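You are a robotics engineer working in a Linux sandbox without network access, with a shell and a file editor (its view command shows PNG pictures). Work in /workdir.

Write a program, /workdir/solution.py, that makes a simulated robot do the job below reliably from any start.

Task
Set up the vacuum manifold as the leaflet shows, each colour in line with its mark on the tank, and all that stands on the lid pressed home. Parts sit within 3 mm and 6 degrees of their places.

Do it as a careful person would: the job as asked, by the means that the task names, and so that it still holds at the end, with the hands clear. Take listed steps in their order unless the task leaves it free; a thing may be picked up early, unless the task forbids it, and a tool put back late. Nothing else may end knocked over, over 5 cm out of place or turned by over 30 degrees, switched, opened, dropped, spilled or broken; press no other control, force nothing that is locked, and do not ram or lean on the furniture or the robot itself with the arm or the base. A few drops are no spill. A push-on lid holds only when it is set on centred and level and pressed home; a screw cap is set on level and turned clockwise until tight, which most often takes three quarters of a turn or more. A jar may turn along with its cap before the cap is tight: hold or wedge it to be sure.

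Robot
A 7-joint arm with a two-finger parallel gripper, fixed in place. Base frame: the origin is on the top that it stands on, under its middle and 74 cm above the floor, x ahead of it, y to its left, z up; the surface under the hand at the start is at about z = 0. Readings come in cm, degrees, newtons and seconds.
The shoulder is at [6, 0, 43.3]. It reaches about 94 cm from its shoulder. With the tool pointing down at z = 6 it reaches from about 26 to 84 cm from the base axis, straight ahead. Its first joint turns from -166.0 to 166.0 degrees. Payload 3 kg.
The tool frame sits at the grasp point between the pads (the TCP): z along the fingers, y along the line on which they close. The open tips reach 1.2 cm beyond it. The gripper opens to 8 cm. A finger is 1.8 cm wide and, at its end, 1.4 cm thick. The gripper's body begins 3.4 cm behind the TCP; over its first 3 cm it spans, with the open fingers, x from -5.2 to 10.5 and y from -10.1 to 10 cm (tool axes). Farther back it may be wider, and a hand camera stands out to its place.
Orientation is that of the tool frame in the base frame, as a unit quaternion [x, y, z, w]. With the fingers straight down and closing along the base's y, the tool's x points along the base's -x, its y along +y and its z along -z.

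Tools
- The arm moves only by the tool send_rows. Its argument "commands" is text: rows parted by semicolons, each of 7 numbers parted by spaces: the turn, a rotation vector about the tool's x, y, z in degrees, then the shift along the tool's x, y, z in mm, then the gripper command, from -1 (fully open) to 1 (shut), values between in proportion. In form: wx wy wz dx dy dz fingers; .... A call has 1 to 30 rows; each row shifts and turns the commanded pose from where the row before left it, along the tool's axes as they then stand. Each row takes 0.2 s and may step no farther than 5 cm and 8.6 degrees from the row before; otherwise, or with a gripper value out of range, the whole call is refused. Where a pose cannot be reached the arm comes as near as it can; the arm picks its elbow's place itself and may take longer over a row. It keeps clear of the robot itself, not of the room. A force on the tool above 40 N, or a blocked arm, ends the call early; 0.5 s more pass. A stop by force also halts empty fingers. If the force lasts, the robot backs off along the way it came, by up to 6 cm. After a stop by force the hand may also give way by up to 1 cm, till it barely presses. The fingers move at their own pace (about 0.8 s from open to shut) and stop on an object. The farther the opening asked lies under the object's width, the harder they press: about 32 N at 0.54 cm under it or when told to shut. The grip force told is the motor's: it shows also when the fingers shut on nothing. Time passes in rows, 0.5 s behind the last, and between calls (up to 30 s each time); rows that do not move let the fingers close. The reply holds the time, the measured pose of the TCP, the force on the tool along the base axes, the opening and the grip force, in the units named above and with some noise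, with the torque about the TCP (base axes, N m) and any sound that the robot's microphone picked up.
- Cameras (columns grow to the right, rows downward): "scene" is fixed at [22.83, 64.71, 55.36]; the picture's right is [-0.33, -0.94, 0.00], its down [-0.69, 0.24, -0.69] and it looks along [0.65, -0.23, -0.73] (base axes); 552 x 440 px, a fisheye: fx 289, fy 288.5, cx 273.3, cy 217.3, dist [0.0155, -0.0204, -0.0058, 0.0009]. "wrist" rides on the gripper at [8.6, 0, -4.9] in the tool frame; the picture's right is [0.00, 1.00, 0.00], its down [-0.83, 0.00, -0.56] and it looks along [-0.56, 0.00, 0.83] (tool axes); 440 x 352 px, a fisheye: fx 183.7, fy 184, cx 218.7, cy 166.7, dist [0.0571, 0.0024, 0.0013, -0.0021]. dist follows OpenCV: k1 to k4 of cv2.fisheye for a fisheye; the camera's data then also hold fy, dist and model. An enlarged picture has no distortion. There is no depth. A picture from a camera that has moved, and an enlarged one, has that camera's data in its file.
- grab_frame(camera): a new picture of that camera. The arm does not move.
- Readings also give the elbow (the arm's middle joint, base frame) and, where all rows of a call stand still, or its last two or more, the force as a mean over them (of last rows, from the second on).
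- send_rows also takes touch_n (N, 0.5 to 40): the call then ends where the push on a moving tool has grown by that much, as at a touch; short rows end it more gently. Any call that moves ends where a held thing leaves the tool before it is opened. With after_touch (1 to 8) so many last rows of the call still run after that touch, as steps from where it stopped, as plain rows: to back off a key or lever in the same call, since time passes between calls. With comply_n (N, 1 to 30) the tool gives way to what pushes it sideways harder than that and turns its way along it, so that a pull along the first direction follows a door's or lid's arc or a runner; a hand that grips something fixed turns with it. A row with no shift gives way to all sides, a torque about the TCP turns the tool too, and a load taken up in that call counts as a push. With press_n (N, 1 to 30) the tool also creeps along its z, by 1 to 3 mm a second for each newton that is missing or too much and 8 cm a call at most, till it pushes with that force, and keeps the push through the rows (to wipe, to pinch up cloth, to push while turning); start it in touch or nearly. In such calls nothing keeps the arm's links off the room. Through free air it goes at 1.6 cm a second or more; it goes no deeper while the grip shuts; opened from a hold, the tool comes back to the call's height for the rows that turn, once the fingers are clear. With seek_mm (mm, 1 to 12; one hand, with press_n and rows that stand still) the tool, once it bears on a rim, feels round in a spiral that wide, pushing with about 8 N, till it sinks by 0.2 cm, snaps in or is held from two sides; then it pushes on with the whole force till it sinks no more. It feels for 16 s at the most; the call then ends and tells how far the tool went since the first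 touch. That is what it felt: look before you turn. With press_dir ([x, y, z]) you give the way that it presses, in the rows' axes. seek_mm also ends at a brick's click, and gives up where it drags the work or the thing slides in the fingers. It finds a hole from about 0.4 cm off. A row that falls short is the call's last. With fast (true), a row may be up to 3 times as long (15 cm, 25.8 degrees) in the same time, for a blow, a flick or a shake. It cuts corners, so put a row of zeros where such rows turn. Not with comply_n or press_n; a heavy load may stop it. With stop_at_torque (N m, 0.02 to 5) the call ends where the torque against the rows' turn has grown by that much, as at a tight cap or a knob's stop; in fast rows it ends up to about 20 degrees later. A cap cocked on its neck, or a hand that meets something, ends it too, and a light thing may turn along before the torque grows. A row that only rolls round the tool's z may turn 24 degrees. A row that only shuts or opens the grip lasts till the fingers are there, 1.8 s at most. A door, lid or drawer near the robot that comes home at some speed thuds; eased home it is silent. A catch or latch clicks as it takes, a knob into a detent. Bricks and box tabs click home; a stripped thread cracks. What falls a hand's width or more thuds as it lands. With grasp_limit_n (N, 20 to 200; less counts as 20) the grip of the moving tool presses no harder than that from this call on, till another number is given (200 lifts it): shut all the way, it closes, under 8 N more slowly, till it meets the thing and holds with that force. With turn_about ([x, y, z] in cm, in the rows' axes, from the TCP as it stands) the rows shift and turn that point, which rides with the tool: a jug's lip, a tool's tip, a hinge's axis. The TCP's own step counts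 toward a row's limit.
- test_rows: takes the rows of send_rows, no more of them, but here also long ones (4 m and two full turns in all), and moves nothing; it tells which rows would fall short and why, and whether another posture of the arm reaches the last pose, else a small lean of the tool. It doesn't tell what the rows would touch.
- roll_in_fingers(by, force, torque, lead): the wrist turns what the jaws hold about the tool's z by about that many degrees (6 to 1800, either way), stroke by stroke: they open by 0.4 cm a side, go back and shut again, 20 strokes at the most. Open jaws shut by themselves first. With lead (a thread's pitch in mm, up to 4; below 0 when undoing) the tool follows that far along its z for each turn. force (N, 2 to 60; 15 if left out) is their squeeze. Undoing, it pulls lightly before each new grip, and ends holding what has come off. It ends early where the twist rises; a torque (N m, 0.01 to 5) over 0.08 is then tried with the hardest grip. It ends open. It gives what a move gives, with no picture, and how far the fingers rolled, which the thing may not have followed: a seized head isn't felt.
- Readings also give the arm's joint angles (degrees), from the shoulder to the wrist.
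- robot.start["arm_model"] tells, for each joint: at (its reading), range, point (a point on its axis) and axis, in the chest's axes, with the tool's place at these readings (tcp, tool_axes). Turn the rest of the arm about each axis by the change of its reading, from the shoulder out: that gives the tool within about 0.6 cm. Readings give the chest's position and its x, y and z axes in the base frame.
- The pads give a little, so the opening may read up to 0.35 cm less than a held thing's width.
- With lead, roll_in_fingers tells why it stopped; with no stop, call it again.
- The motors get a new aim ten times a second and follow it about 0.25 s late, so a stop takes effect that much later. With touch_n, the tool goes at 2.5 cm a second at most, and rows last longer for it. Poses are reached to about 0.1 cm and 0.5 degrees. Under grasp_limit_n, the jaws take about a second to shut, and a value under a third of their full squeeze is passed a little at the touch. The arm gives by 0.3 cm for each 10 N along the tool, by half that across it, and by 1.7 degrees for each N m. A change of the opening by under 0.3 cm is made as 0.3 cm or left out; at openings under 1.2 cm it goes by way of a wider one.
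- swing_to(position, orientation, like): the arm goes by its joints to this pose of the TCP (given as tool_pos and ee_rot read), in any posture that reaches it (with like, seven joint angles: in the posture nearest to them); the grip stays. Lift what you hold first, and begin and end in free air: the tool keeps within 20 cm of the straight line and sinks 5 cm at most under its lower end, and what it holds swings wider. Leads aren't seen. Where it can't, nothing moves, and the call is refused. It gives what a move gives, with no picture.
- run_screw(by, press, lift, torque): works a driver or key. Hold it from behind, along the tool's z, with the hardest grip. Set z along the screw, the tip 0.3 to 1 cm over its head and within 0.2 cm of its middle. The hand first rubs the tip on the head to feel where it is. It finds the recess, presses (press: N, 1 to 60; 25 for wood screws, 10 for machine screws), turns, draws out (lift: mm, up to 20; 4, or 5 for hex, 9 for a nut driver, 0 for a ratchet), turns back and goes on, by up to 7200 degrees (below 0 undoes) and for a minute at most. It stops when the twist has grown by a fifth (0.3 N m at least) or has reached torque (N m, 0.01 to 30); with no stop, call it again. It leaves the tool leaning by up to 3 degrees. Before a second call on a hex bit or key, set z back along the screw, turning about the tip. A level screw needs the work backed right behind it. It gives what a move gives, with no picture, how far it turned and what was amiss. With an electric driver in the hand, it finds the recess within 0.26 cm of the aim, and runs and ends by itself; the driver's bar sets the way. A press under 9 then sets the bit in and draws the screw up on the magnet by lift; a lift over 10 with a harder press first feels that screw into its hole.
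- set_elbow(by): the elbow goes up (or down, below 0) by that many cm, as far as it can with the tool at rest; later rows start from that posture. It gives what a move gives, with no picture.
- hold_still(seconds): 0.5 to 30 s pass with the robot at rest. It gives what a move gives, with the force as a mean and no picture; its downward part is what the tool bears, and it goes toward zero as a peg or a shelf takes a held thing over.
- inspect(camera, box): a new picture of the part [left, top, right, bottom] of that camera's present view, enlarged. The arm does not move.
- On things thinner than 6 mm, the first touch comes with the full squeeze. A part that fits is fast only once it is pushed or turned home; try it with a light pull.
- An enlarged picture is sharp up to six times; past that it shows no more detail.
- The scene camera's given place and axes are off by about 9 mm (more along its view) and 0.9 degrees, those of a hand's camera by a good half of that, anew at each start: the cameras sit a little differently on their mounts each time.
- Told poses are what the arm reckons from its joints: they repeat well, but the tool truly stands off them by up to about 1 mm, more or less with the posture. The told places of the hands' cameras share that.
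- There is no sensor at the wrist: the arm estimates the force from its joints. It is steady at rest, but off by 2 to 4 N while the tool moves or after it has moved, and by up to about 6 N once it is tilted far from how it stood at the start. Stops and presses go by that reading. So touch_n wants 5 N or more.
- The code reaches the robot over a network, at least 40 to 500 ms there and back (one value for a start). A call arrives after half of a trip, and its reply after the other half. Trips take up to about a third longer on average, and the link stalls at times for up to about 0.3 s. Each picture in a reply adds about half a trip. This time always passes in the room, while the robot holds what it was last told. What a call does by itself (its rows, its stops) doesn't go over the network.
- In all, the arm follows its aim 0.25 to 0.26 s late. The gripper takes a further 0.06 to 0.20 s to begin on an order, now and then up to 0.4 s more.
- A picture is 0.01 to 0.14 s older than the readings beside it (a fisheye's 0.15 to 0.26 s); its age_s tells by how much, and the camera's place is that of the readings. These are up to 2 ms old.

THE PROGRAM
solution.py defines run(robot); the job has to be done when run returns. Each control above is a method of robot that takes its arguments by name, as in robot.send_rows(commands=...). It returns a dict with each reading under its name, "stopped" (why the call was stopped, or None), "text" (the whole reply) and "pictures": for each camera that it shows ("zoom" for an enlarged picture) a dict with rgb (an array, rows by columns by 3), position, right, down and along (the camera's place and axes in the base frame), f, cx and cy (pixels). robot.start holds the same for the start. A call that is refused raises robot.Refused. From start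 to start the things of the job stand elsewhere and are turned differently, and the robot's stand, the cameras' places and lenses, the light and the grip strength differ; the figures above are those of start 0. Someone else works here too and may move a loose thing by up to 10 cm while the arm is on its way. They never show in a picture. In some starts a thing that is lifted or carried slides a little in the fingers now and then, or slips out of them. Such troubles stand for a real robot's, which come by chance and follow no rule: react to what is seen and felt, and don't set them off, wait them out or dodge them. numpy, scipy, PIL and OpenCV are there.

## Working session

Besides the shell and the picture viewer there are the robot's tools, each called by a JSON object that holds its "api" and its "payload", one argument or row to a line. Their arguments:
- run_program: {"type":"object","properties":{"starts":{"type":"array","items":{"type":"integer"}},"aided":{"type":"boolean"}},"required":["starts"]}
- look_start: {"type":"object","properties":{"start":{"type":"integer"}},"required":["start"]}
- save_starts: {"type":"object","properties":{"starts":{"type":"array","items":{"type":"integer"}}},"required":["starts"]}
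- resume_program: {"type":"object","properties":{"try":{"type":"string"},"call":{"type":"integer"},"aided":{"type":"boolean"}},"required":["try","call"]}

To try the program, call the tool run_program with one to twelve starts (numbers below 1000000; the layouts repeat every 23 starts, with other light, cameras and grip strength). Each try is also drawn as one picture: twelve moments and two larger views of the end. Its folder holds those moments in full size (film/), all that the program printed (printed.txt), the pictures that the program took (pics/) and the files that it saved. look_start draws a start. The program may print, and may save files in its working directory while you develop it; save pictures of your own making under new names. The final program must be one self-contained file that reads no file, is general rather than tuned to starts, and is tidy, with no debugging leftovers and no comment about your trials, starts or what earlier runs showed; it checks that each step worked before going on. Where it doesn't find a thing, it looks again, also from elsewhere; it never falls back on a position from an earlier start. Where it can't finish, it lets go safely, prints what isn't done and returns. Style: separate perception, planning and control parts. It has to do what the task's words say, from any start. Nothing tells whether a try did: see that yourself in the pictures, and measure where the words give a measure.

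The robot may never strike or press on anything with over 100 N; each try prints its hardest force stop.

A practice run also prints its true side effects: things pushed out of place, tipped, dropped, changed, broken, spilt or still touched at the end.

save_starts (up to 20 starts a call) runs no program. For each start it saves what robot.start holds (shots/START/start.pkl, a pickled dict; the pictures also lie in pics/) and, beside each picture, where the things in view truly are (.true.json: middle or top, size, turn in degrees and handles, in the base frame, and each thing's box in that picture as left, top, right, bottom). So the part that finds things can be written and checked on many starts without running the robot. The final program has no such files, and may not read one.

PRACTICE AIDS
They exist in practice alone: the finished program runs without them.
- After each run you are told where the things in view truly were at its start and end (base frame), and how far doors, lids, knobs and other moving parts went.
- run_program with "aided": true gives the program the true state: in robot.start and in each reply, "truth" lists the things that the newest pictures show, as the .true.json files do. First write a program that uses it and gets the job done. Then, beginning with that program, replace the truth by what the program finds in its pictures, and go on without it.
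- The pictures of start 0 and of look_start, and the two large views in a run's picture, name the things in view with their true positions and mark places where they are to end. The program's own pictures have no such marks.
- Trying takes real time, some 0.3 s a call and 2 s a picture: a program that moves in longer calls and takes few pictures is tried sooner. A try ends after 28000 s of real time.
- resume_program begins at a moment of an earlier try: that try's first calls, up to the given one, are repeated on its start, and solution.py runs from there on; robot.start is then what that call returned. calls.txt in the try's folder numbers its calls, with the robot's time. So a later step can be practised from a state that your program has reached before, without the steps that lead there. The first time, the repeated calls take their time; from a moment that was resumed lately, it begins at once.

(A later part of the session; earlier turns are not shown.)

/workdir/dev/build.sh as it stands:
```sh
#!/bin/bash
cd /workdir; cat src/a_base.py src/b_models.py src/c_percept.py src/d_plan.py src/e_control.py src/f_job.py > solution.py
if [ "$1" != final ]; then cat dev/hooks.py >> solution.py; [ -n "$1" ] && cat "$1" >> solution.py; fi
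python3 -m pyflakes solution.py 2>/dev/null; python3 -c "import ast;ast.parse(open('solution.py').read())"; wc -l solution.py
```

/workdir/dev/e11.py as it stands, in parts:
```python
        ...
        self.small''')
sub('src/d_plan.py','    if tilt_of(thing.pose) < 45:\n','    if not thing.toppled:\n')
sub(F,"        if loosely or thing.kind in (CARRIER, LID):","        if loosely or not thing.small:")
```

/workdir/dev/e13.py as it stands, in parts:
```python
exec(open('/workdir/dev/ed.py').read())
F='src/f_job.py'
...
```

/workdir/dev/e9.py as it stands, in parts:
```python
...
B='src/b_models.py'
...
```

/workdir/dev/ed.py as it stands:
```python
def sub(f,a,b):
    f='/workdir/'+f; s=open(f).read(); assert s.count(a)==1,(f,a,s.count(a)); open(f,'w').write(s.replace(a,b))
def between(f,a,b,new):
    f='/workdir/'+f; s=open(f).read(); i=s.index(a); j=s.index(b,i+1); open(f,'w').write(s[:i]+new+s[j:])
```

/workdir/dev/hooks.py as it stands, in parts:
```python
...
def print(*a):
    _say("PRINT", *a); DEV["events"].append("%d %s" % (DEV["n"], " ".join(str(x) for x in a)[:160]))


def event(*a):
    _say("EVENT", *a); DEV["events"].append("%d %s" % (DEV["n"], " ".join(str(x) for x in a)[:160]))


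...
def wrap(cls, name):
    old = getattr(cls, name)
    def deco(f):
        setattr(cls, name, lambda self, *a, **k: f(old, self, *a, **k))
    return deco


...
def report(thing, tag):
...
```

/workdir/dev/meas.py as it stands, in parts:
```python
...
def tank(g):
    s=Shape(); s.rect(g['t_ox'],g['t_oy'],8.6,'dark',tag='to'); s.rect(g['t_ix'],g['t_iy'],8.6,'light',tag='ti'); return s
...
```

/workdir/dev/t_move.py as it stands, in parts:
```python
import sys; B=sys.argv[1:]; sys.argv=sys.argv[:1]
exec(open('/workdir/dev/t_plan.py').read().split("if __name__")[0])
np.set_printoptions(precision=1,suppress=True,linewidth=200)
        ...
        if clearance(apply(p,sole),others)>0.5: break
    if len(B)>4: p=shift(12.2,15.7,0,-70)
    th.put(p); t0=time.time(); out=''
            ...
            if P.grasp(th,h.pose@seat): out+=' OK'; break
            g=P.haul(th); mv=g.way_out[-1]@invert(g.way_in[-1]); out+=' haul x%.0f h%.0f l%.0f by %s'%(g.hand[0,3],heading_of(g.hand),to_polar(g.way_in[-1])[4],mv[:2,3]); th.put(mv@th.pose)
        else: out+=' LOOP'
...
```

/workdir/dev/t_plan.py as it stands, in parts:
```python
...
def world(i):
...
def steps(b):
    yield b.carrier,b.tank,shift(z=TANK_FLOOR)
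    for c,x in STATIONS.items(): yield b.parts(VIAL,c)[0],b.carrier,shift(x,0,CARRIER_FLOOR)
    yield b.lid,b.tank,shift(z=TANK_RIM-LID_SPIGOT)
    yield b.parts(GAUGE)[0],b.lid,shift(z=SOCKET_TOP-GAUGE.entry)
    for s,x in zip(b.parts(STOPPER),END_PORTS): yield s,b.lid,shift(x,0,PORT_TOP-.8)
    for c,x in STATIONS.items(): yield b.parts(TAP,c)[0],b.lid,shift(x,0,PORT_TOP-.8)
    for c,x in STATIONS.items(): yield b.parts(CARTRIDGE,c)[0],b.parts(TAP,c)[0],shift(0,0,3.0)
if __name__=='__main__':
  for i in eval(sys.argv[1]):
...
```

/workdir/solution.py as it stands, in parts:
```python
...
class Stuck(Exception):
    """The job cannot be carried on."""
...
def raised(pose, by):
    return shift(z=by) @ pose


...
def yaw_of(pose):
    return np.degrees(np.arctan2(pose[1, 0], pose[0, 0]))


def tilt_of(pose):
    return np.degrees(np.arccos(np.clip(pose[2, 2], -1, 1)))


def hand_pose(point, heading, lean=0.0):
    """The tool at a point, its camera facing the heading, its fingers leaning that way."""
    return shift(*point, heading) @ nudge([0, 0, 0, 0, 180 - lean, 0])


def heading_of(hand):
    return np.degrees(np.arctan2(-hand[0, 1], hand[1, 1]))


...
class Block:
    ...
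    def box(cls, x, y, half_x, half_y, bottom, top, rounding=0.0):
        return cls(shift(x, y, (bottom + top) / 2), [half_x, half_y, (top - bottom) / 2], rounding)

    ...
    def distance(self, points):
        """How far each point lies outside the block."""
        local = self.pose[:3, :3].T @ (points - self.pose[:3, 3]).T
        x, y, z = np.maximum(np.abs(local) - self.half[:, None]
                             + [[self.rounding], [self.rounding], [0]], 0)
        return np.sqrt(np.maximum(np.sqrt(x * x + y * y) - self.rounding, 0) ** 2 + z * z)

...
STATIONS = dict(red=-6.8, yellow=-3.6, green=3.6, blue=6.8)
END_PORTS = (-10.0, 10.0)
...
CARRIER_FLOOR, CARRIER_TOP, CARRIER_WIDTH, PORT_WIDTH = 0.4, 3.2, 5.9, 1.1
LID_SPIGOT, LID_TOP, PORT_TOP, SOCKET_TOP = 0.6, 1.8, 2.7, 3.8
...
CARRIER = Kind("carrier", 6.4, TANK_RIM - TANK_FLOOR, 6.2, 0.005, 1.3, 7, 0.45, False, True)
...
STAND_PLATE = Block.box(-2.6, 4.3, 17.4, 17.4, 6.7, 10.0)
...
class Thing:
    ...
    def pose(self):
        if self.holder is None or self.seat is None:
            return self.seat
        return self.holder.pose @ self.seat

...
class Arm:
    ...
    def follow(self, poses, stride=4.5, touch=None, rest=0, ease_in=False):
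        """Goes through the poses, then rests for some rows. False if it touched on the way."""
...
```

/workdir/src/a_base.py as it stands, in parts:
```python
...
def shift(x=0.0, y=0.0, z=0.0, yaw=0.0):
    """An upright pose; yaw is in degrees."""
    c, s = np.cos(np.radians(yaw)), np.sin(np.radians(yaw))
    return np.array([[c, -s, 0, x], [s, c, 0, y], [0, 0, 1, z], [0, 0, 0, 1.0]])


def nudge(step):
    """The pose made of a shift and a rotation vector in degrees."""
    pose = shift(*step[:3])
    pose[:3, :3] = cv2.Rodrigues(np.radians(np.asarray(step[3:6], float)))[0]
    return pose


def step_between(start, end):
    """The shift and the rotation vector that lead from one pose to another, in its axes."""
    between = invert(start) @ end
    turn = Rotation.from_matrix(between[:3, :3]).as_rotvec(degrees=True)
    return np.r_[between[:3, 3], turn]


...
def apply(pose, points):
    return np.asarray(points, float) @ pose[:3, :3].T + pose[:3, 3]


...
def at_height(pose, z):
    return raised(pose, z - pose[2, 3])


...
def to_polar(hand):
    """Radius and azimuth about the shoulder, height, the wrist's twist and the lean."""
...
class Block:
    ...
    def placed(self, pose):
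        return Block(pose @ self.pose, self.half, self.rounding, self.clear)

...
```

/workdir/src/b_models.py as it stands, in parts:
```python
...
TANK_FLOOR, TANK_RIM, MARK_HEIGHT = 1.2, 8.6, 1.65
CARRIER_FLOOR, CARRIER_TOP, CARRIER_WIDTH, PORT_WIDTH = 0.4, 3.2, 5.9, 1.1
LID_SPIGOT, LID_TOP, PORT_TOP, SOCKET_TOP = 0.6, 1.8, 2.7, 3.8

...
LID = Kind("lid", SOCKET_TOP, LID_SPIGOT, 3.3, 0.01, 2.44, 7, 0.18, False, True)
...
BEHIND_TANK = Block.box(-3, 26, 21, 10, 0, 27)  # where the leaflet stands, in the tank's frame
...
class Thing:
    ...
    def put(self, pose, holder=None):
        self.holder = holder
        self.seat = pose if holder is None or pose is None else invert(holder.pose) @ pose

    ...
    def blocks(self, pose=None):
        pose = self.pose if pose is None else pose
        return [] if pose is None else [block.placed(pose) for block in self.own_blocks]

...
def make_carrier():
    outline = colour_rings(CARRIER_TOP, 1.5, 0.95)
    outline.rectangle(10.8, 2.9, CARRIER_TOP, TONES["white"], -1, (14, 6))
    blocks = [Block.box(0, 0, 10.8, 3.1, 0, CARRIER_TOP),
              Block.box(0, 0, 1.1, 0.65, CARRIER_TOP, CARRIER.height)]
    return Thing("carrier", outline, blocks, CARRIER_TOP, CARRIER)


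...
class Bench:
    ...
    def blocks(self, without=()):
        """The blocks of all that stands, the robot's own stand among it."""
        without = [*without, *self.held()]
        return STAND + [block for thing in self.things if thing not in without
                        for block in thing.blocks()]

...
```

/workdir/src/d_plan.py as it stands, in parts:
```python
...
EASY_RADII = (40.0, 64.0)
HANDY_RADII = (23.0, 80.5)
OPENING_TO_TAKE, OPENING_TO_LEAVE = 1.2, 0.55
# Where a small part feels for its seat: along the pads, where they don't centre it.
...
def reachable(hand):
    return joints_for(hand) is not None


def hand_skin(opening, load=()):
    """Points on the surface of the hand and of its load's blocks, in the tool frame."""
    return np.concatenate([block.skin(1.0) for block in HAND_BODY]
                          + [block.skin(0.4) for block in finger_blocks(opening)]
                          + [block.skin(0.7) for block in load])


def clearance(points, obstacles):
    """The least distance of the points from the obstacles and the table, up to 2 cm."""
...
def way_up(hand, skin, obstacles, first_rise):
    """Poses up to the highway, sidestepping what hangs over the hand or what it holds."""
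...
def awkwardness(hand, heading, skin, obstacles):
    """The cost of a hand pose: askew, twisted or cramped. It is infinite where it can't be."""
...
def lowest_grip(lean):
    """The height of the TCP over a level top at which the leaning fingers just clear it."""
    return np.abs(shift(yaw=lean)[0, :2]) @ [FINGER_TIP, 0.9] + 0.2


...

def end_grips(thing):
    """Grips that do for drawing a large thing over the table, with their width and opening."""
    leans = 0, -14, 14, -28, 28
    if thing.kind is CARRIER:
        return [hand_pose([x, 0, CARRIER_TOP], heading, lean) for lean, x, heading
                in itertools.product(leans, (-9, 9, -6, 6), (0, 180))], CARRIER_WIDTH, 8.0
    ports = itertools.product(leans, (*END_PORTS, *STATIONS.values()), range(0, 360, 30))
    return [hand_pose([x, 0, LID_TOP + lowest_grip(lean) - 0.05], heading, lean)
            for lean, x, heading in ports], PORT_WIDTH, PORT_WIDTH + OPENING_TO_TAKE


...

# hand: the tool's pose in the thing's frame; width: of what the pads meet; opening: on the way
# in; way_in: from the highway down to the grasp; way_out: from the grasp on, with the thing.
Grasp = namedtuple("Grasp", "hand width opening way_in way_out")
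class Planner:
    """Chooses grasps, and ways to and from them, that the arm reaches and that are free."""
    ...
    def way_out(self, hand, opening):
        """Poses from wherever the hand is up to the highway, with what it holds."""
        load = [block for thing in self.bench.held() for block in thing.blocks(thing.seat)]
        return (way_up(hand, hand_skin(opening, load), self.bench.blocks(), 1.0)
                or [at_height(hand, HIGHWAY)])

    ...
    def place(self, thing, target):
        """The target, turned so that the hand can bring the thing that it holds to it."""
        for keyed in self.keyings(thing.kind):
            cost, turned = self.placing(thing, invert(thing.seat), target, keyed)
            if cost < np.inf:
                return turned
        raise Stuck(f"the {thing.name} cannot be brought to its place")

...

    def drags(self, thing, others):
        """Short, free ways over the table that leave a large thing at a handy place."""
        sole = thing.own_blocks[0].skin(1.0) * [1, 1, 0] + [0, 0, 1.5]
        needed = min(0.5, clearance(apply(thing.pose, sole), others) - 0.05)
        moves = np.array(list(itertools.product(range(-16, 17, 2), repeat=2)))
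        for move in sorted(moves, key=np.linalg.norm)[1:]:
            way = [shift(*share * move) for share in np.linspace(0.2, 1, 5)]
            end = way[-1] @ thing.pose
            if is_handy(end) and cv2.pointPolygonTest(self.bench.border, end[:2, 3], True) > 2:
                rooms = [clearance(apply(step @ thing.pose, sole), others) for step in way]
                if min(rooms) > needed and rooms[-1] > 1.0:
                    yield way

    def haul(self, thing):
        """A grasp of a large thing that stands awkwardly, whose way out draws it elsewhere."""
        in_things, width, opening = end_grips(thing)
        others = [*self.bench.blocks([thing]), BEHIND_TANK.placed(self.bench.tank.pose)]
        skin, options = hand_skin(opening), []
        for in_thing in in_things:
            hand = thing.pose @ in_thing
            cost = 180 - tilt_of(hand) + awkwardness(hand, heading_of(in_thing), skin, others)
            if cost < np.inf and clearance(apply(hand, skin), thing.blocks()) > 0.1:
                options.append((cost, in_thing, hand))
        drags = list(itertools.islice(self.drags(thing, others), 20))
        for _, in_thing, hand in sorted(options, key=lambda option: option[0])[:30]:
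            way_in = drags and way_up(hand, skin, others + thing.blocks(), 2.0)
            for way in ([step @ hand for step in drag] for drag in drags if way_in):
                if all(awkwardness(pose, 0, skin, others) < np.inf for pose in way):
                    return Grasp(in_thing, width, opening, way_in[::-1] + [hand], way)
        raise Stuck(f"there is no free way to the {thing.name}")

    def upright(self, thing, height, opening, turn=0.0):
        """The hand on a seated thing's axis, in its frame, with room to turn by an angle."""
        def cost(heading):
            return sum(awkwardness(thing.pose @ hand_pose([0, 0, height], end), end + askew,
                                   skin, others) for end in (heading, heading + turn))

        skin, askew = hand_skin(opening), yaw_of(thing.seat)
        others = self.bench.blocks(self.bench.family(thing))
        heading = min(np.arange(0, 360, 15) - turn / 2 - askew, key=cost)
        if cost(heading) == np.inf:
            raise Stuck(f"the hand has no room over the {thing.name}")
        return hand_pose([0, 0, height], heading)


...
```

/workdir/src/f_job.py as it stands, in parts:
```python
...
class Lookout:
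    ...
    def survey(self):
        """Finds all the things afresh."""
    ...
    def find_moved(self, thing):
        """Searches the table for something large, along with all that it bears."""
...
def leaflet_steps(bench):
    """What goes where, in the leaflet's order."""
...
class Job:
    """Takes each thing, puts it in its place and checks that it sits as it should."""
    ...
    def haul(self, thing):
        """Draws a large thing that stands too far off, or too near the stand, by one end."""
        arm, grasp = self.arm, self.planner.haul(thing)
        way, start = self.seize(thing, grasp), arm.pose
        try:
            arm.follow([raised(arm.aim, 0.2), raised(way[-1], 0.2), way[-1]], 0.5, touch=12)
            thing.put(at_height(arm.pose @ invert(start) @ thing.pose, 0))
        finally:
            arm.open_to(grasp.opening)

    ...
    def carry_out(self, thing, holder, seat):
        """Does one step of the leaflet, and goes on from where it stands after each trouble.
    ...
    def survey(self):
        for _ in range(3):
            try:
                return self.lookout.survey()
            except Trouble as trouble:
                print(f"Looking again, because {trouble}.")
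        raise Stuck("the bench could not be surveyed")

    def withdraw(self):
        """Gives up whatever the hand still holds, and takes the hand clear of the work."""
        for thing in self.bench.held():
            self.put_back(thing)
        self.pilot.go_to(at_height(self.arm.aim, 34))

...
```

```bash
cd /workdir; export OMP_NUM_THREADS=1; python3 - <<'E'
exec(open('/workdir/dev/ed.py').read())
sub('src/d_plan.py','''    def drags(self, thing, others):
        """Short, free ways over the table that leave a large thing at a handy place."""
''','''    def drags(self, thing):
        """Short, free ways over the table that leave a large thing at a handy place."""
        others = [*self.bench.blocks([thing]), BEHIND_TANK.placed(self.bench.tank.pose)]
''')
sub('src/d_plan.py','''        others = [*self.bench.blocks([thing]), BEHIND_TANK.placed(self.bench.tank.pose)]
        skin, options = hand_skin(opening), []
''','''        others, skin, options = self.bench.blocks([thing]), hand_skin(opening), []
''')
sub('src/d_plan.py','self.drags(thing, others), 20','self.drags(thing), 20')
E
timeout 420 python3 dev/t_move.py 2 carrier "range(23)" 3 > /tmp/m2.txt 2>&1;  grep -E "STUCK|LOOP" /tmp/m2.txt; sleep 120; wc -l /tmp/m?.txt; grep -v "[0-9]  OK" /tmp/m1.txt | cut -c1-150; awk '{print $NF}' /tmp/m1.txt | sort -n | tail -3
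```

```text
7 [ 88.4 -33.2] r89 yaw -138  STUCK 0s
15 [22.8 87.5] r89 yaw -63  STUCK 0s
15 [28.2 80.4] r83 yaw -55  STUCK 0s
15 [18.6 89.5] r90 yaw -66  STUCK 0s
20 [ 64.4 -68.1] r90 yaw 162  STUCK 0s
  69 /tmp/m1.txt
  69 /tmp/m2.txt
 138 total
2s
2s
2s
```

```bash
cd /workdir; export OMP_NUM_THREADS=1; cat > /tmp/dbg.py <<'E'
import sys; sys.argv=sys.argv[:1]
exec(open('/workdir/dev/t_plan.py').read().split("if __name__")[0])
np.set_printoptions(precision=1,suppress=True,linewidth=200)
for i,p in ((7,shift(88.4,-33.2,0,-138)),(15,shift(22.8,87.5,0,-63)),(15,shift(28.2,80.4,0,-55)),(20,shift(64.4,-68.1,0,162))):
    b=world(i); P=Planner(b); th=b.carrier; p0=th.pose; th.put(p)
    others=b.blocks([th])
    ins,w,o=end_grips(th); skin=hand_skin(o)
    print(i,[d[-1][:2,3].tolist() for d in P.drags(th)][:20])
    for g in ins:
        h=p@g
        if reachable(h): print('   ',g[0,3],to_polar(h),'aw %.1f own %.2f'%(awkwardness(h,0,skin,others),clearance(apply(h,skin),th.blocks())),bool(way_up(h,skin,others+th.blocks(),2.0)),reachable(at_height(h,27)))
E
python3 /tmp/dbg.py
```

```text
7 [[-8.0, 4.0], [-8.0, 6.0], [-6.0, 8.0], [-10.0, 4.0], [-8.0, 8.0], [-10.0, 6.0], [-6.0, 10.0], [-12.0, 2.0], [-12.0, 4.0], [-10.0, 8.0], [-8.0, 10.0], [-12.0, 6.0], [-6.0, 12.0], [-14.0, 2.0], [-10.0, 10.0], [-12.0, 8.0], [-8.0, 12.0], [-14.0, 4.0], [-14.0, 6.0], [-6.0, 14.0]]
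15 [[-6.0, -8.0], [-2.0, -10.0], [-8.0, -8.0], [-10.0, -8.0], [-12.0, -8.0], [-12.0, -10.0], [-14.0, -8.0], [-14.0, -10.0], [-16.0, -8.0], [-16.0, -10.0], [-16.0, -12.0], [-16.0, -14.0]]
    9.0 [  82.2   75.3    3.2 -221.7  -28. ] aw 3.9 own 0.90 True False
    9.0 [ 82.2  75.3   3.2 -41.7  28. ] aw 3.1 own 0.90 True True
15 [[-8.0, -2.0], [-10.0, -2.0], [-12.0, -2.0], [-14.0, -2.0], [-16.0, -2.0]]
    9.0 [ 78.   69.5   3.2 124.5 -14. ] aw 3.1 own 0.90 True False
    9.0 [ 78.   69.5   3.2 -55.5  14. ] aw 2.3 own 0.90 True True
    6.0 [ 79.7  71.2   3.2 -53.8  14. ] aw 2.1 own 0.90 True True
    9.0 [ 78.   69.5   3.2 124.5 -28. ] aw 3.9 own 0.90 True True
    6.0 [ 79.7  71.2   3.2 126.2 -28. ] aw 3.9 own 0.90 True True
    9.0 [ 78.   69.5   3.2 -55.5  28. ] aw 4.0 own 0.90 True True
    6.0 [ 79.7  71.2   3.2 -53.8  28. ] aw 3.7 own 0.90 True True
20 [[-4.0, 10.0], [-6.0, 10.0], [-2.0, 12.0], [-4.0, 12.0], [-8.0, 10.0], [-6.0, 12.0], [-8.0, 12.0], [-4.0, 14.0], [-6.0, 14.0], [-10.0, 12.0], [-12.0, 12.0], [-14.0, 14.0]]
    9.0 [ 82.2 -52.7   3.2 -34.7  28. ] aw 2.9 own 0.90 True True
```

```bash
cd /workdir; dev/build.sh
```

```text
2262 solution.py
```

{"api": "run_program", "payload": {
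  "starts": [314,321],
  "aided": true
}}

```text
start 314: the program ran to its end; ended at 66 s after 32 calls; force stops 0; side effects: none; picture: runs/046_start314/film.png
truly, at the start (base frame, cm): manifold tank middle [19.0, 52.5, 4.3], turned -96.0 degrees; vial carrier middle [18.4, 81.1, 3.2], turned -65.0 degrees; manifold lid middle [20.3, 21.3, 1.9], turned -68.0 degrees; red vial middle [3.5, 64.0, 3.3], turned -63.0 degrees; yellow vial middle [-1.1, 72.9, 3.3], turned -63.0 degrees; green vial middle [5.8, 59.6, 3.3], turned -63.0 degrees; blue vial middle [1.2, 68.5, 3.3], turned -63.0 degrees; red tap middle [-3.9, 65.8, 2.9], turned -63.0 degrees; red cartridge middle [7.0, 32.1, 4.3], turned -74.0 degrees; yellow tap middle [0.6, 56.9, 2.9], turned -63.0 degrees; yellow cartridge middle [4.3, 41.7, 4.3], turned -74.0 degrees; green tap middle [-6.2, 70.3, 2.9], turned -63.0 degrees; green cartridge middle [5.6, 36.9, 4.3], turned -74.0 degrees; blue tap middle [-1.7, 61.4, 2.9], turned -63.0 degrees; blue cartridge middle [2.9, 46.6, 4.3], turned -74.0 degrees; black stopper middle [-2.4, 45.1, 2.3], turned -74.0 degrees
truly, at the end (base frame, cm): manifold tank middle [19.0, 52.5, 4.3], turned -96.0 degrees; vial carrier middle [23.7, 80.7, 3.2], turned -65.0 degrees; manifold lid middle [20.3, 21.3, 1.9], turned -68.0 degrees; red vial middle [3.5, 64.0, 3.3], turned -63.0 degrees; yellow vial middle [-1.1, 72.9, 3.3], turned -63.0 degrees; green vial middle [5.8, 59.6, 3.3], turned -63.0 degrees; blue vial middle [1.2, 68.5, 3.3], turned -63.0 degrees; red tap middle [-3.9, 65.8, 2.9], turned -63.0 degrees; red cartridge middle [7.0, 32.1, 4.3], turned -74.0 degrees; yellow tap middle [0.6, 56.9, 2.9], turned -63.0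 degrees; yellow cartridge middle [4.3, 41.7, 4.3], turned -74.0 degrees; green tap middle [-6.2, 70.3, 2.9], turned -63.0 degrees; green cartridge middle [5.6, 36.9, 4.3], turned -74.0 degrees; blue tap middle [-1.7, 61.4, 2.9], turned -63.0 degrees; blue cartridge middle [2.9, 46.6, 4.3], turned -74.0 degrees; black stopper middle [-2.4, 45.1, 2.3], turned -74.0 degrees
snaps 0 events 2

start 321: the program ran to its end; ended at 790 s after 430 calls; force stops 0; side effects: none; picture: runs/046_start321/film.png
truly, at the start (base frame, cm): manifold tank middle [39.7, -34.9, 4.3], turned 147.0 degrees; vial carrier middle [57.2, -57.6, 3.2], turned 127.0 degrees; manifold lid middle [14.8, -20.4, 1.9], turned 138.0 degrees; red vial middle [66.3, -45.5, 3.3], turned 165.0 degrees; yellow vial middle [75.9, -48.2, 3.3], turned 165.0 degrees; green vial middle [61.4, -44.2, 3.3], turned 165.0 degrees; blue vial middle [71.1, -46.9, 3.3], turned 165.0 degrees; red tap middle [72.6, -41.3, 2.9], turned 165.0 degrees; red cartridge middle [30.3, -3.3, 4.3], turned 138.0 degrees; yellow tap middle [62.9, -38.7, 2.9], turned 165.0 degrees; yellow cartridge middle [37.8, -10.0, 4.3], turned 138.0 degrees; green tap middle [77.4, -42.6, 2.9], turned 165.0 degrees; green cartridge middle [34.0, -6.7, 4.3], turned 138.0 degrees; blue tap middle [67.8, -40.0, 2.9], turned 165.0 degrees; blue cartridge middle [41.5, -13.4, 4.3], turned 138.0 degrees; black stopper middle [45.1, -9.3, 2.3], turned 138.0 degrees
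truly, at the end (base frame, cm): manifold tank middle [39.7, -34.9, 4.3], turned 147.0 degrees; vial carrier middle [40.7, -35.6, 4.4], turned 148.0 degrees; manifold lid middle [40.5, -35.5, 9.9], turned 147.0 degrees; red tap middle [46.3, -39.0, 11.7], turned 147.0 degrees; red cartridge middle [46.2, -39.2, 16.1], turned 147.0 degrees; yellow tap middle [43.6, -37.2, 11.7], turned 147.0 degrees; yellow cartridge middle [43.5, -37.5, 16.1], turned 147.0 degrees; green tap middle [37.6, -33.3, 11.7], turned 147.0 degrees; green cartridge middle [37.4, -33.6, 16.1], turned 147.0 degrees; blue tap middle [34.9, -31.6, 11.7], turned 147.0 degrees; blue cartridge middle [34.8, -31.8, 16.1], turned 147.0 degrees; black stopper middle [48.8, -41.0, 11.1], turned 102.0 degrees; black stopper middle [32.1, -30.1, 11.1], turned 70.0 degrees; vacuum gauge middle [40.5, -35.5, 12.6], turned 147.0 degrees; leaflet middle [29.6, -58.2, 13.3], turned 143.0 degrees; cartridge holder middle [37.7, -6.3, 0.9], turned 138.0 degrees
snaps 11 events 9
```

```bash
cd /workdir; cat runs/046_start314/events.txt; grep -E "GRASP|END" runs/046_start314/log.txt | cut -c1-150; cat runs/046_start321/events.txt | cut -c1-170
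```

```text
27 Trying again, because the carrier is not where it was.
31 Stopped, because there is no free way to the carrier. Not in place: carrier, red vial, yellow vial, green vial, blue vial, lid, gauge, stopper, stopper, red tap
[22 39] GRASP carrier [ 81.98  81.28   6.28 -33.34  16.  ] ways 12 11
[32 66] END tank [19.08 53.4   0.  ] -96.6
[32 66] END carrier [23.6  80.59  0.  ] -64.8
[32 66] END lid [20.25 21.27  0.  ] -68.0
[32 66] END vial tray [-0.15 64.98  0.14] -63.0
[32 66] END cartridge tray [ 2.21 38.57  0.1 ] -74.4
93    TRUE held green vial [0.1  0.   0.28] yaw -0.3 tilt 0/0.0
93 slid green vial [-0.02 -0.   -0.25  0.    0.11 -0.  ]
125 stopped in row 7: the held thing left the tool [-24.9, 43.7, -43.5, 165.1, -62.1, -26.4, -164.0]
125 Trying again, because it slipped out of the fingers.
241 twist red tap -5.0
278 sought tap True [-0.01 -0.01  0.02]
379    TRUE held yellow cartridge [0.06 0.04 0.32] yaw -0.5 tilt 1/0.1
379 slid yellow cartridge [-0.05 -0.   -0.33  0.    0.61 -0.  ]
428 The manifold is set up.
```

View /workdir/runs/046_start314/film.png

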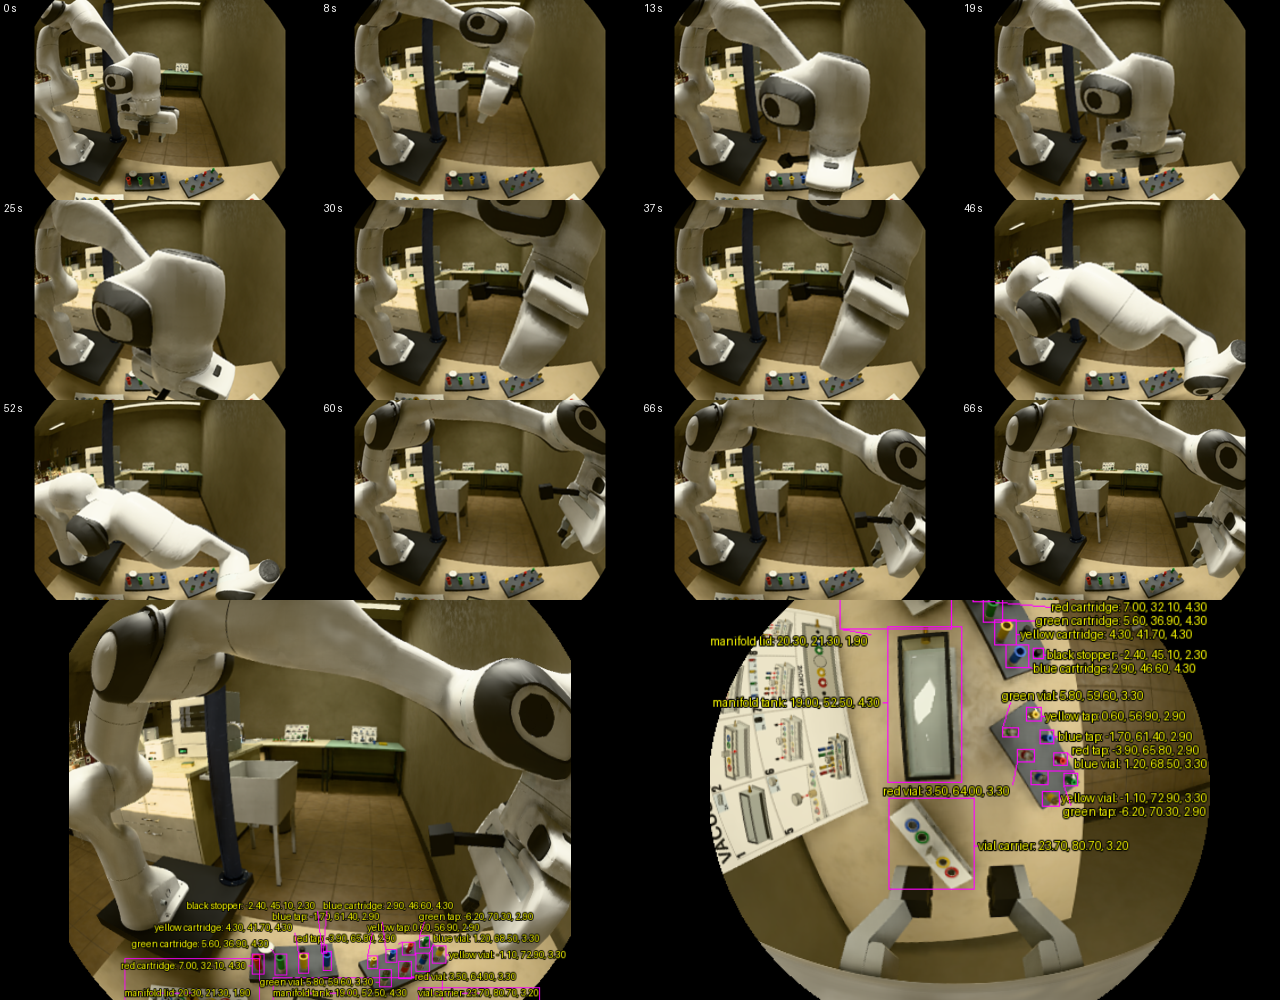

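```bash
cd /workdir; export OMP_NUM_THREADS=1; python3 - <<'E'
exec(open('/workdir/dev/ed.py').read())
s=open('src/d_plan.py').read()
a=s.index('def end_grips(thing):'); b=s.index("# hand: the tool's pose in the thing's frame")
s=s[:a]+'''def hauling_grips(thing):
    """Grips that do for drawing a large thing over the table: hand, width and opening."""
    kind = thing.kind
    for lean in range(-42, 43, 7):
        if kind is CARRIER:
            headings, places = (0, 180), [(x, CARRIER_TOP, CARRIER_WIDTH) for x in (-9, 9, -6, 6)]
            places.append((0, kind.grip + abs(lean) * kind.lean_rise, kind.width))
        else:
            headings, z = range(0, 360, 30), LID_TOP + lowest_grip(lean)
            places = [(x, z, PORT_WIDTH) for x in (*END_PORTS, *STATIONS.values())]
        for (x, z, width), heading in itertools.product(places, headings):
            opening = 8.0 if width == CARRIER_WIDTH else width + OPENING_TO_TAKE
            yield hand_pose([x, 0, z], heading, lean), width, opening


def is_handy(kind, pose):
    """Whether a large thing that stands there is clear of the stand and in reach, with a margin."""
    radius, azimuth = to_polar(pose)[:2]
    farther = shift(*apply(shift(yaw=azimuth), [0.8, 0, 0])) @ pose
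    level_with_plate = at_height(pose, STAND_PLATE.pose[2, 3])[None, :3, 3]
    return radius > 23 and STAND_PLATE.distance(level_with_plate)[0] > 5.5 and any(
        reachable(farther @ hand_pose([0, 0, kind.grip], heading, lean))
        for lean, heading in itertools.product((0, 12), (0, 180)))


'''+s[b:]
a=s.index('    def drags(self, thing):'); b=s.index('    def upright(self')
s=s[:a]+'''    def drags(self, thing):
        """Free ways over the table that leave a large thing at a handy place, shortest first."""
        others = [*self.bench.blocks([thing]), BEHIND_TANK.placed(self.bench.tank.pose)]
        sole = thing.own_blocks[0].skin(1.0) * [1, 1, 0] + [0, 0, 1.5]
        needed, span = min(0.5, clearance(apply(thing.pose, sole), others) - 0.05), range(-16, 17, 2)
        moves = [np.array(move) for move in itertools.product(span, span, [0], range(-45, 46, 15))
                 if any(move)]
        for move in sorted(moves, key=lambda move: np.hypot(*move[:2]) + abs(move[3]) / 8):
            way = [thing.pose @ shift(*share * move) for share in np.linspace(0.2, 1, 5)]
            if (cv2.pointPolygonTest(self.bench.border, way[-1][:2, 3], True) > 2
                    and is_handy(thing.kind, way[-1])):
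                rooms = [clearance(apply(pose, sole), others) for pose in way]
                if min(rooms) > needed and rooms[-1] > 1.0:
                    yield way

    def haul(self, thing):
        """A grasp of a large thing that stands awkwardly, whose way out draws it elsewhere."""
        others, options = self.bench.blocks([thing]), []
        for in_thing, width, opening in hauling_grips(thing):
            hand, skin = thing.pose @ in_thing, hand_skin(opening)
            cost = 180 - tilt_of(hand) + awkwardness(hand, heading_of(in_thing), skin, others)
            if cost < np.inf and clearance(apply(hand, skin), thing.blocks()) > 0.1:
                options.append((cost, in_thing, width, opening))
        drags = list(itertools.islice(self.drags(thing), 60))
        for _, in_thing, width, opening in sorted(options, key=lambda option: option[0])[:30]:
            hand, skin = thing.pose @ in_thing, hand_skin(opening)
            way_in = way_up(hand, skin, others + thing.blocks(), 2.0)
            for way in ([pose @ in_thing for pose in drag] for drag in drags if way_in):
                if all(awkwardness(pose, 0, skin, others) < np.inf for pose in way):
                    return Grasp(in_thing, width, opening, way_in[::-1] + [hand], way)
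        raise Stuck(f"there is no free way to the {thing.name}")

'''+s[b:]
s=s.replace('HANDY_RADII = (23.0, 80.5)\n','')
s=s.replace('''        needed, span = min(0.5, clearance(apply(thing.pose, sole), others) - 0.05), range(-16, 17, 2)
''','''        needed = min(0.5, clearance(apply(thing.pose, sole), others) - 0.05)
        span = range(-16, 17, 2)
''')
open('src/d_plan.py','w').write(s)
sub('src/f_job.py','arm.follow([raised(arm.aim, 0.2), raised(way[-1], 0.2), way[-1]], 0.5, touch=12)','arm.follow([raised(pose, 0.2) for pose in (arm.aim, *way)] + way[-1:], 0.5, touch=12)')
sub('src/f_job.py','''        """Draws a large thing that stands too far off, or too near the stand, by one end."""''','''        """Draws a large thing that stands too far off, or too near the stand, to a better place."""''')
sub('dev/t_move.py',"if len(B)>4: p=shift(12.2,15.7,0,-70)","if len(B)>4: p=shift(*eval(B[4]))")
sub('dev/t_move.py',"mv[:2,3]); th.put","np.r_[(mv@th.pose-th.pose)[:2,3],yaw_of(mv)]); th.put")
E
dev/build.sh final; awk 'length>100' solution.py; python3 dev/t_move.py 0 lid "[15]" 1 12.2,15.7,0,-70;  python3 dev/t_move.py 0 carrier "[15]" 1 23.6,80.6,0,-65; (timeout 500 python3 dev/t_move.py 5 carrier "range(23)" 4 > /tmp/m1.txt 2>&1 &); timeout 500 python3 dev/t_move.py 2 carrier "range(23)" 3 > /tmp/m2.txt 2>&1; sleep 20; wc -l /tmp/m?.txt; grep -v "[0-9]  OK" /tmp/m2.txt | cut -c1-150; grep -E "STUCK|LOOP" /tmp/m1.txt
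```

```text
2085 solution.py
15 [12.2 15.7] r17 yaw -70  haul x-10 h-30 l28 by [10.1  1.5 15. ] OK 3s
15 [23.6 80.6] r82 yaw -65  haul x6 h180 l0 by [-3.6 -1.7  0. ] OK 1s
  92 /tmp/m1.txt
  69 /tmp/m2.txt
 161 total
0 [ 89.7 -20.9] r86 yaw -173  haul x9 h180 l7 by [-6.  -0.7  0. ] OK 1s
1 [ 53.3 -69.7] r84 yaw 125  haul x9 h180 l0 by [ 2.6  6.7 45. ] OK 2s
3 [89.7 -6.6] r84 yaw -152  haul x9 h180 l0 by [-3.5 -1.9  0. ] OK 1s
4 [74.7 50.1] r85 yaw -128  haul x9 h180 l0 by [-5.6 -0.7 30. ] OK 3s
4 [76.4 50.7] r87 yaw -135  haul x9 h180 l7 by [-5.7 -5.6 45. ] OK 2s
5 [77.8 44.8] r85 yaw -134  haul x9 h180 l0 by [-5.7 -0.1 30. ] OK 3s
5 [77.3 48. ] r86 yaw -133  haul x9 h-0 l0 by [-5.7 -0.2 -0. ] OK 3s
6 [ 91.7 -18.6] r88 yaw 159  haul x9 h180 l7 by [-8.2  1.  -0. ] OK 2s
7 [ 88.4 -33.2] r89 yaw -138  STUCK 1s
8 [ 50.4 -74.3] r87 yaw 123  haul x9 h180 l0 by [-3.3  5.  -0. ] OK 1s
9 [90.6 -8.4] r85 yaw 164  haul x9 h180 l0 by [-3.8  1.1 -0. ] OK 1s
10 [79.3 46.3] r87 yaw -147  haul x9 h180 l0 by [ -6.1  -1.6 -15. ] OK 1s
10 [78.6 45.5] r86 yaw -142  haul x9 h180 l0 by [ -5.9  -2.2 -45. ] OK 1s
12 [ 46.9 -72.9] r84 yaw 166  haul x9 h180 l0 by [-3.4  2.9 -0. ] OK 1s
12 [ 39.7 -81. ] r88 yaw 155  haul x9 h180 l21 by [ 5.8 12.7 15. ] OK 1s
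12 [ 39.5 -78.3] r85 yaw 152  haul x9 h180 l7 by [ 1.1  6.2 -0. ] OK 1s
13 [72.7 53.6] r86 yaw -135  haul x9 h180 l0 by [-4.3 -4.2 30. ] OK 1s
14 [ 58.6 -68.5] r86 yaw 125  haul x9 h180 l0 by [ -3.5   4.9 -15. ] OK 1s
15 [22.8 87.5] r89 yaw -63  haul x9 h-0 l-28 by [-14.3  -7.3  15. ] OK 2s
15 [28.2 80.4] r83 yaw -55  haul x9 h180 l7 by [-5.4 -6.2 30. ] OK 2s
15 [18.6 89.5] r90 yaw -66  STUCK 2s
17 [ 87.8 -17.3] r84 yaw 165  haul x6 h180 l0 by [-3.9  1.1  0. ] OK 1s
18 [ 67.1 -64.3] r89 yaw 140  haul x9 h180 l7 by [ -4.8   6.7 -30. ] OK 1s
18 [ 70.9 -55.5] r85 yaw 128  haul x9 h180 l0 by [-4.   1.9  0. ] OK 1s
20 [ 69.3 -61.9] r89 yaw 149  haul x9 h180 l7 by [-6.8  4.2 15. ] OK 2s
20 [ 64.4 -68.1] r90 yaw 162  haul x9 h180 l21 by [-3.3  9.4  0. ] OK 1s
20 [ 68.  -56.5] r84 yaw 163  haul x9 h180 l0 by [-3.8  1.2 -0. ] OK 2s
21 [70.9 56.4] r86 yaw -150  haul x9 h180 l0 by [-6.2 -1.3  0. ] OK 1s
22 [ 62.  -62.4] r84 yaw 133  haul x9 h180 l0 by [-4.2  1.6 -0. ] OK 1s
22 [ 66.4 -59.6] r85 yaw 127  haul x6 h180 l7 by [-4.  2. -0.] OK 1s
1 [ 67.5 -61.9] r87 yaw 124  STUCK 2s
7 [ 86.2 -30.8] r86 yaw -137  STUCK 1s
7 [ 81.2 -37.1] r84 yaw -144  STUCK 1s
7 [ 86.2 -33.1] r87 yaw -147  STUCK 1s
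15 [20.5 89.5] r91 yaw -59  STUCK 1s
```

```bash
cd /workdir; export OMP_NUM_THREADS=1; python3 - <<'E'
exec(open('/workdir/dev/ed.py').read())
s=open('src/d_plan.py').read()
a=s.index('def hauling_grips(thing):'); b=s.index("def is_handy(")
s=s[:a]+'''def hauling_grips(kind):
    """Grips that do for drawing a large thing over the table: hand, width and opening."""
    for lean, heading in itertools.product(range(-42, 43, 7), range(0, 360, 30)):
        if kind is LID:
            for x in (*END_PORTS, *STATIONS.values()):
                hand = hand_pose([x, 0, LID_TOP + lowest_grip(lean)], heading, lean)
                yield hand, PORT_WIDTH, PORT_WIDTH + OPENING_TO_TAKE
        elif heading % 90 == 0:
            width = HANDLE_LENGTH if heading % 180 else kind.width
            yield hand_pose([0, 0, kind.grip], heading, lean), width, width + OPENING_TO_TAKE
            for x in () if heading % 180 else (-9, 9, -6, 6):
                yield hand_pose([x, 0, CARRIER_TOP], heading, lean), CARRIER_WIDTH, 8.0


'''+s[b:]
a=s.index('    def haul(self, thing):'); b=s.index('    def upright(self')
s=s[:a]+'''    def haul(self, thing):
        """A grasp of a large thing that stands awkwardly, whose way out draws it elsewhere."""
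        others, options = self.bench.blocks([thing]), []
        for in_thing, width, opening in hauling_grips(thing.kind):
            hand, skin = thing.pose @ in_thing, hand_skin(opening)
            cost = 180 - tilt_of(hand) + awkwardness(hand, heading_of(in_thing), skin, others)
            if cost < np.inf and clearance(apply(hand, skin), thing.blocks()) > 0.1:
                options.append((cost, in_thing, width, opening, skin))
        options = sorted(options, key=lambda option: option[0])[:20]
        for drag in itertools.islice(self.drags(thing), 60):
            for _, in_thing, width, opening, skin in options:
                hand, *way = [pose @ in_thing for pose in (thing.pose, *drag)]
                if all(awkwardness(pose, 0, skin, others) < np.inf for pose in way):
                    if way_in := way_up(hand, skin, others + thing.blocks(), 2.0):
                        return Grasp(in_thing, width, opening, way_in[::-1] + [hand], way)
        raise Stuck(f"there is no free way to the {thing.name}")

'''+s[b:]
open('src/d_plan.py','w').write(s)
sub('src/b_models.py','CARRIER_FLOOR, CARRIER_TOP, CARRIER_WIDTH, PORT_WIDTH = 0.4, 3.2, 5.9, 1.1','CARRIER_FLOOR, CARRIER_TOP, CARRIER_WIDTH, HANDLE_LENGTH = 0.4, 3.2, 5.9, 2.2')
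sub('src/b_models.py','LID_SPIGOT, LID_TOP, PORT_TOP, SOCKET_TOP = 0.6, 1.8, 2.7, 3.8','LID_SPIGOT, LID_TOP, PORT_TOP, SOCKET_TOP, PORT_WIDTH = 0.6, 1.8, 2.7, 3.8, 1.1')
sub('src/b_models.py','Block.box(0, 0, 1.1, 0.65, CARRIER_TOP, CARRIER.height)','Block.box(0, 0, HANDLE_LENGTH / 2, CARRIER.width / 2, CARRIER_TOP, CARRIER.height)')
E
dev/build.sh final; awk 'length>100' solution.py; python3 dev/t_move.py 0 lid "[15]" 1 12.2,15.7,0,-70;  python3 dev/t_move.py 0 carrier "[15]" 1 23.6,80.6,0,-65; (timeout 500 python3 dev/t_move.py 5 carrier "range(23)" 4 > /tmp/m1.txt 2>&1 &); timeout 500 python3 dev/t_move.py 2 carrier "range(23)" 3 > /tmp/m2.txt 2>&1; sleep 20; wc -l /tmp/m?.txt; grep -v "[0-9]  OK" /tmp/m2.txt | cut -c1-150; grep -E "STUCK|LOOP" /tmp/m1.txt; ls runs/044_start315/pics | sed -n 30,50p | tr '\n' ' '
```

```text
2084 solution.py
15 [12.2 15.7] r17 yaw -70  haul x-10 h150 l-14 by [10.1  1.5  0. ] OK 3s
15 [23.6 80.6] r82 yaw -65  haul x6 h180 l0 by [-3.6 -1.7  0. ] OK 0s
  92 /tmp/m1.txt
  69 /tmp/m2.txt
 161 total
0 [ 89.7 -20.9] r86 yaw -173  haul x9 h180 l7 by [-6.  -0.7  0. ] OK 0s
1 [ 53.3 -69.7] r84 yaw 125  haul x9 h-0 l0 by [2.6 6.7 0. ] OK 1s
3 [89.7 -6.6] r84 yaw -152  haul x9 h180 l0 by [-3.5 -1.9  0. ] OK 0s
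4 [74.7 50.1] r85 yaw -128  haul x9 h-0 l0 by [-2.5 -3.1  0. ] OK 0s
4 [76.4 50.7] r87 yaw -135  haul x9 h-0 l-7 by [-4.3 -4.2  0. ] OK 0s
5 [77.8 44.8] r85 yaw -134  haul x9 h-0 l0 by [-5.7 -0.1 -0. ] OK 0s
5 [77.3 48. ] r86 yaw -133  haul x9 h-0 l0 by [-5.7 -0.2 -0. ] OK 0s
6 [ 91.7 -18.6] r88 yaw 159  haul x9 h-0 l-7 by [-7.  -1.6  0. ] OK 0s
7 [ 88.4 -33.2] r89 yaw -138  STUCK 1s
8 [ 50.4 -74.3] r87 yaw 123  haul x9 h180 l0 by [-3.3  5.  -0. ] OK 0s
9 [90.6 -8.4] r85 yaw 164  haul x9 h180 l0 by [-3.8  1.1 -0. ] OK 0s
10 [79.3 46.3] r87 yaw -147  haul x9 h-0 l0 by [-6.1 -1.6  0. ] OK 0s
10 [78.6 45.5] r86 yaw -142  haul x9 h-0 l0 by [-5.9 -2.2  0. ] OK 1s
12 [ 46.9 -72.9] r84 yaw 166  haul x6 h180 l14 by [-1.   4.4 -0. ] OK 1s
12 [ 39.7 -81. ] r88 yaw 155  haul x9 h-0 l-28 by [ 7.6 11.9 -0. ] OK 1s
12 [ 39.5 -78.3] r85 yaw 152  haul x9 h180 l7 by [ 1.1  6.2 -0. ] OK 0s
13 [72.7 53.6] r86 yaw -135  haul x0 h180 l35 by [-4.3 -4.2  0. ] OK 0s
14 [ 58.6 -68.5] r86 yaw 125  haul x9 h-0 l0 by [-3.5  4.9  0. ] OK 0s
15 [22.8 87.5] r89 yaw -63  haul x9 h-0 l-28 by [-14.3  -7.3  15. ] OK 2s
15 [28.2 80.4] r83 yaw -55  haul x0 h90 l28 by [-7.7 -2.9 -0. ] OK 0s
15 [18.6 89.5] r90 yaw -66  STUCK 1s
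17 [ 87.8 -17.3] r84 yaw 165  haul x6 h180 l0 by [-3.9  1.1  0. ] OK 0s
18 [ 67.1 -64.3] r89 yaw 140  haul x9 h-0 l-7 by [-6.1  5.1 -0. ] OK 0s
18 [ 70.9 -55.5] r85 yaw 128  haul x9 h180 l0 by [-4.   1.9  0. ] OK 0s
20 [ 69.3 -61.9] r89 yaw 149  haul x9 h-0 l-7 by [-6.8  4.2  0. ] OK 0s
20 [ 64.4 -68.1] r90 yaw 162  haul x9 h180 l21 by [-3.3  9.4  0. ] OK 0s
20 [ 68.  -56.5] r84 yaw 163  haul x9 h180 l0 by [-3.8  1.2 -0. ] OK 0s
21 [70.9 56.4] r86 yaw -150  haul x9 h-0 l0 by [-5.2 -3.  -0. ] OK 0s
22 [ 62.  -62.4] r84 yaw 133  haul x9 h-0 l0 by [-2.7  2.9 -0. ] OK 0s
22 [ 66.4 -59.6] r85 yaw 127  haul x6 h180 l7 by [-4.  2. -0.] OK 0s
1 [ 67.5 -61.9] r87 yaw 124  STUCK 2s
7 [ 86.2 -30.8] r86 yaw -137  STUCK 0s
7 [ 86.2 -33.1] r87 yaw -147  STUCK 0s
15 [20.5 89.5] r91 yaw -59  STUCK 1s
027_zoom.png 028_zoom.json 028_zoom.png 031_zoom.json 031_zoom.png 039_zoom.json 039_zoom.png 040_zoom.json 040_zoom.png 042_zoom.json 042_zoom.png 044_zoom.json 044_zoom.png 051_zoom.json 051_zoom.png 055_zoom.json 055_zoom.png 059_zoom.json 059_zoom.png 064_zoom.json 064_zoom.png 
```

```bash
cd /workdir; cat > dev/x_haul.py <<'E'


def _force_move(job, thing, goal):
    P = job.planner; whole = step_between(thing.pose, goal)
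    P.drags = lambda th: [[th.pose @ nudge(whole * s) for s in np.linspace(0.2, 1, 5)]]
    try: job.haul(thing)
    except (Stuck, Trouble) as e: event("could not push", thing.name, e)
    del P.drags
    event("PUSHED", thing.name, thing.pose[:2, 3], yaw_of(thing.pose))
    job.lookout.find_moved(thing); event("SEEN", thing.name, thing.pose[:2, 3], yaw_of(thing.pose)); report(thing, "pushed")

@wrap(Planner, "haul")
def _(old, self, thing):
    g = old(self, thing); event("HAUL", thing.name, "x %.0f head %.0f" % (g.hand[0, 3], heading_of(g.hand)), to_polar(g.way_in[-1]), (g.way_out[-1] - g.way_in[-1])[:2, 3]); return g

@wrap(Arm, "grip")
def _(old, self, *a):
    r = old(self, *a); event("grip", a, self.opening, r); return r

def _run2(self):
    self.lookout.survey(); b = self.bench; steps = leaflet_steps(b)
    az = to_polar(b.tank.pose)[1]
    goals = (shift(23.6, 80.6, 0, -65), shift(12.2, 15.7, 0, -70)) if az > 60 else (shift(81.2, -37.1, 0, -144), shift(15.5, -14.5, 0, yaw_of(b.lid.pose)))
    for step, goal in zip((steps[0], steps[5]), goals):
        _force_move(self, step.thing, goal)
        try: self.carry_out(*step); event("DONE", step.thing.name)
        except Stuck as e: event("STUCK", e)
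    self.withdraw()
Job.run = _run2
E
dev/build.sh dev/x_haul.py
```

```text
2298 solution.py
```

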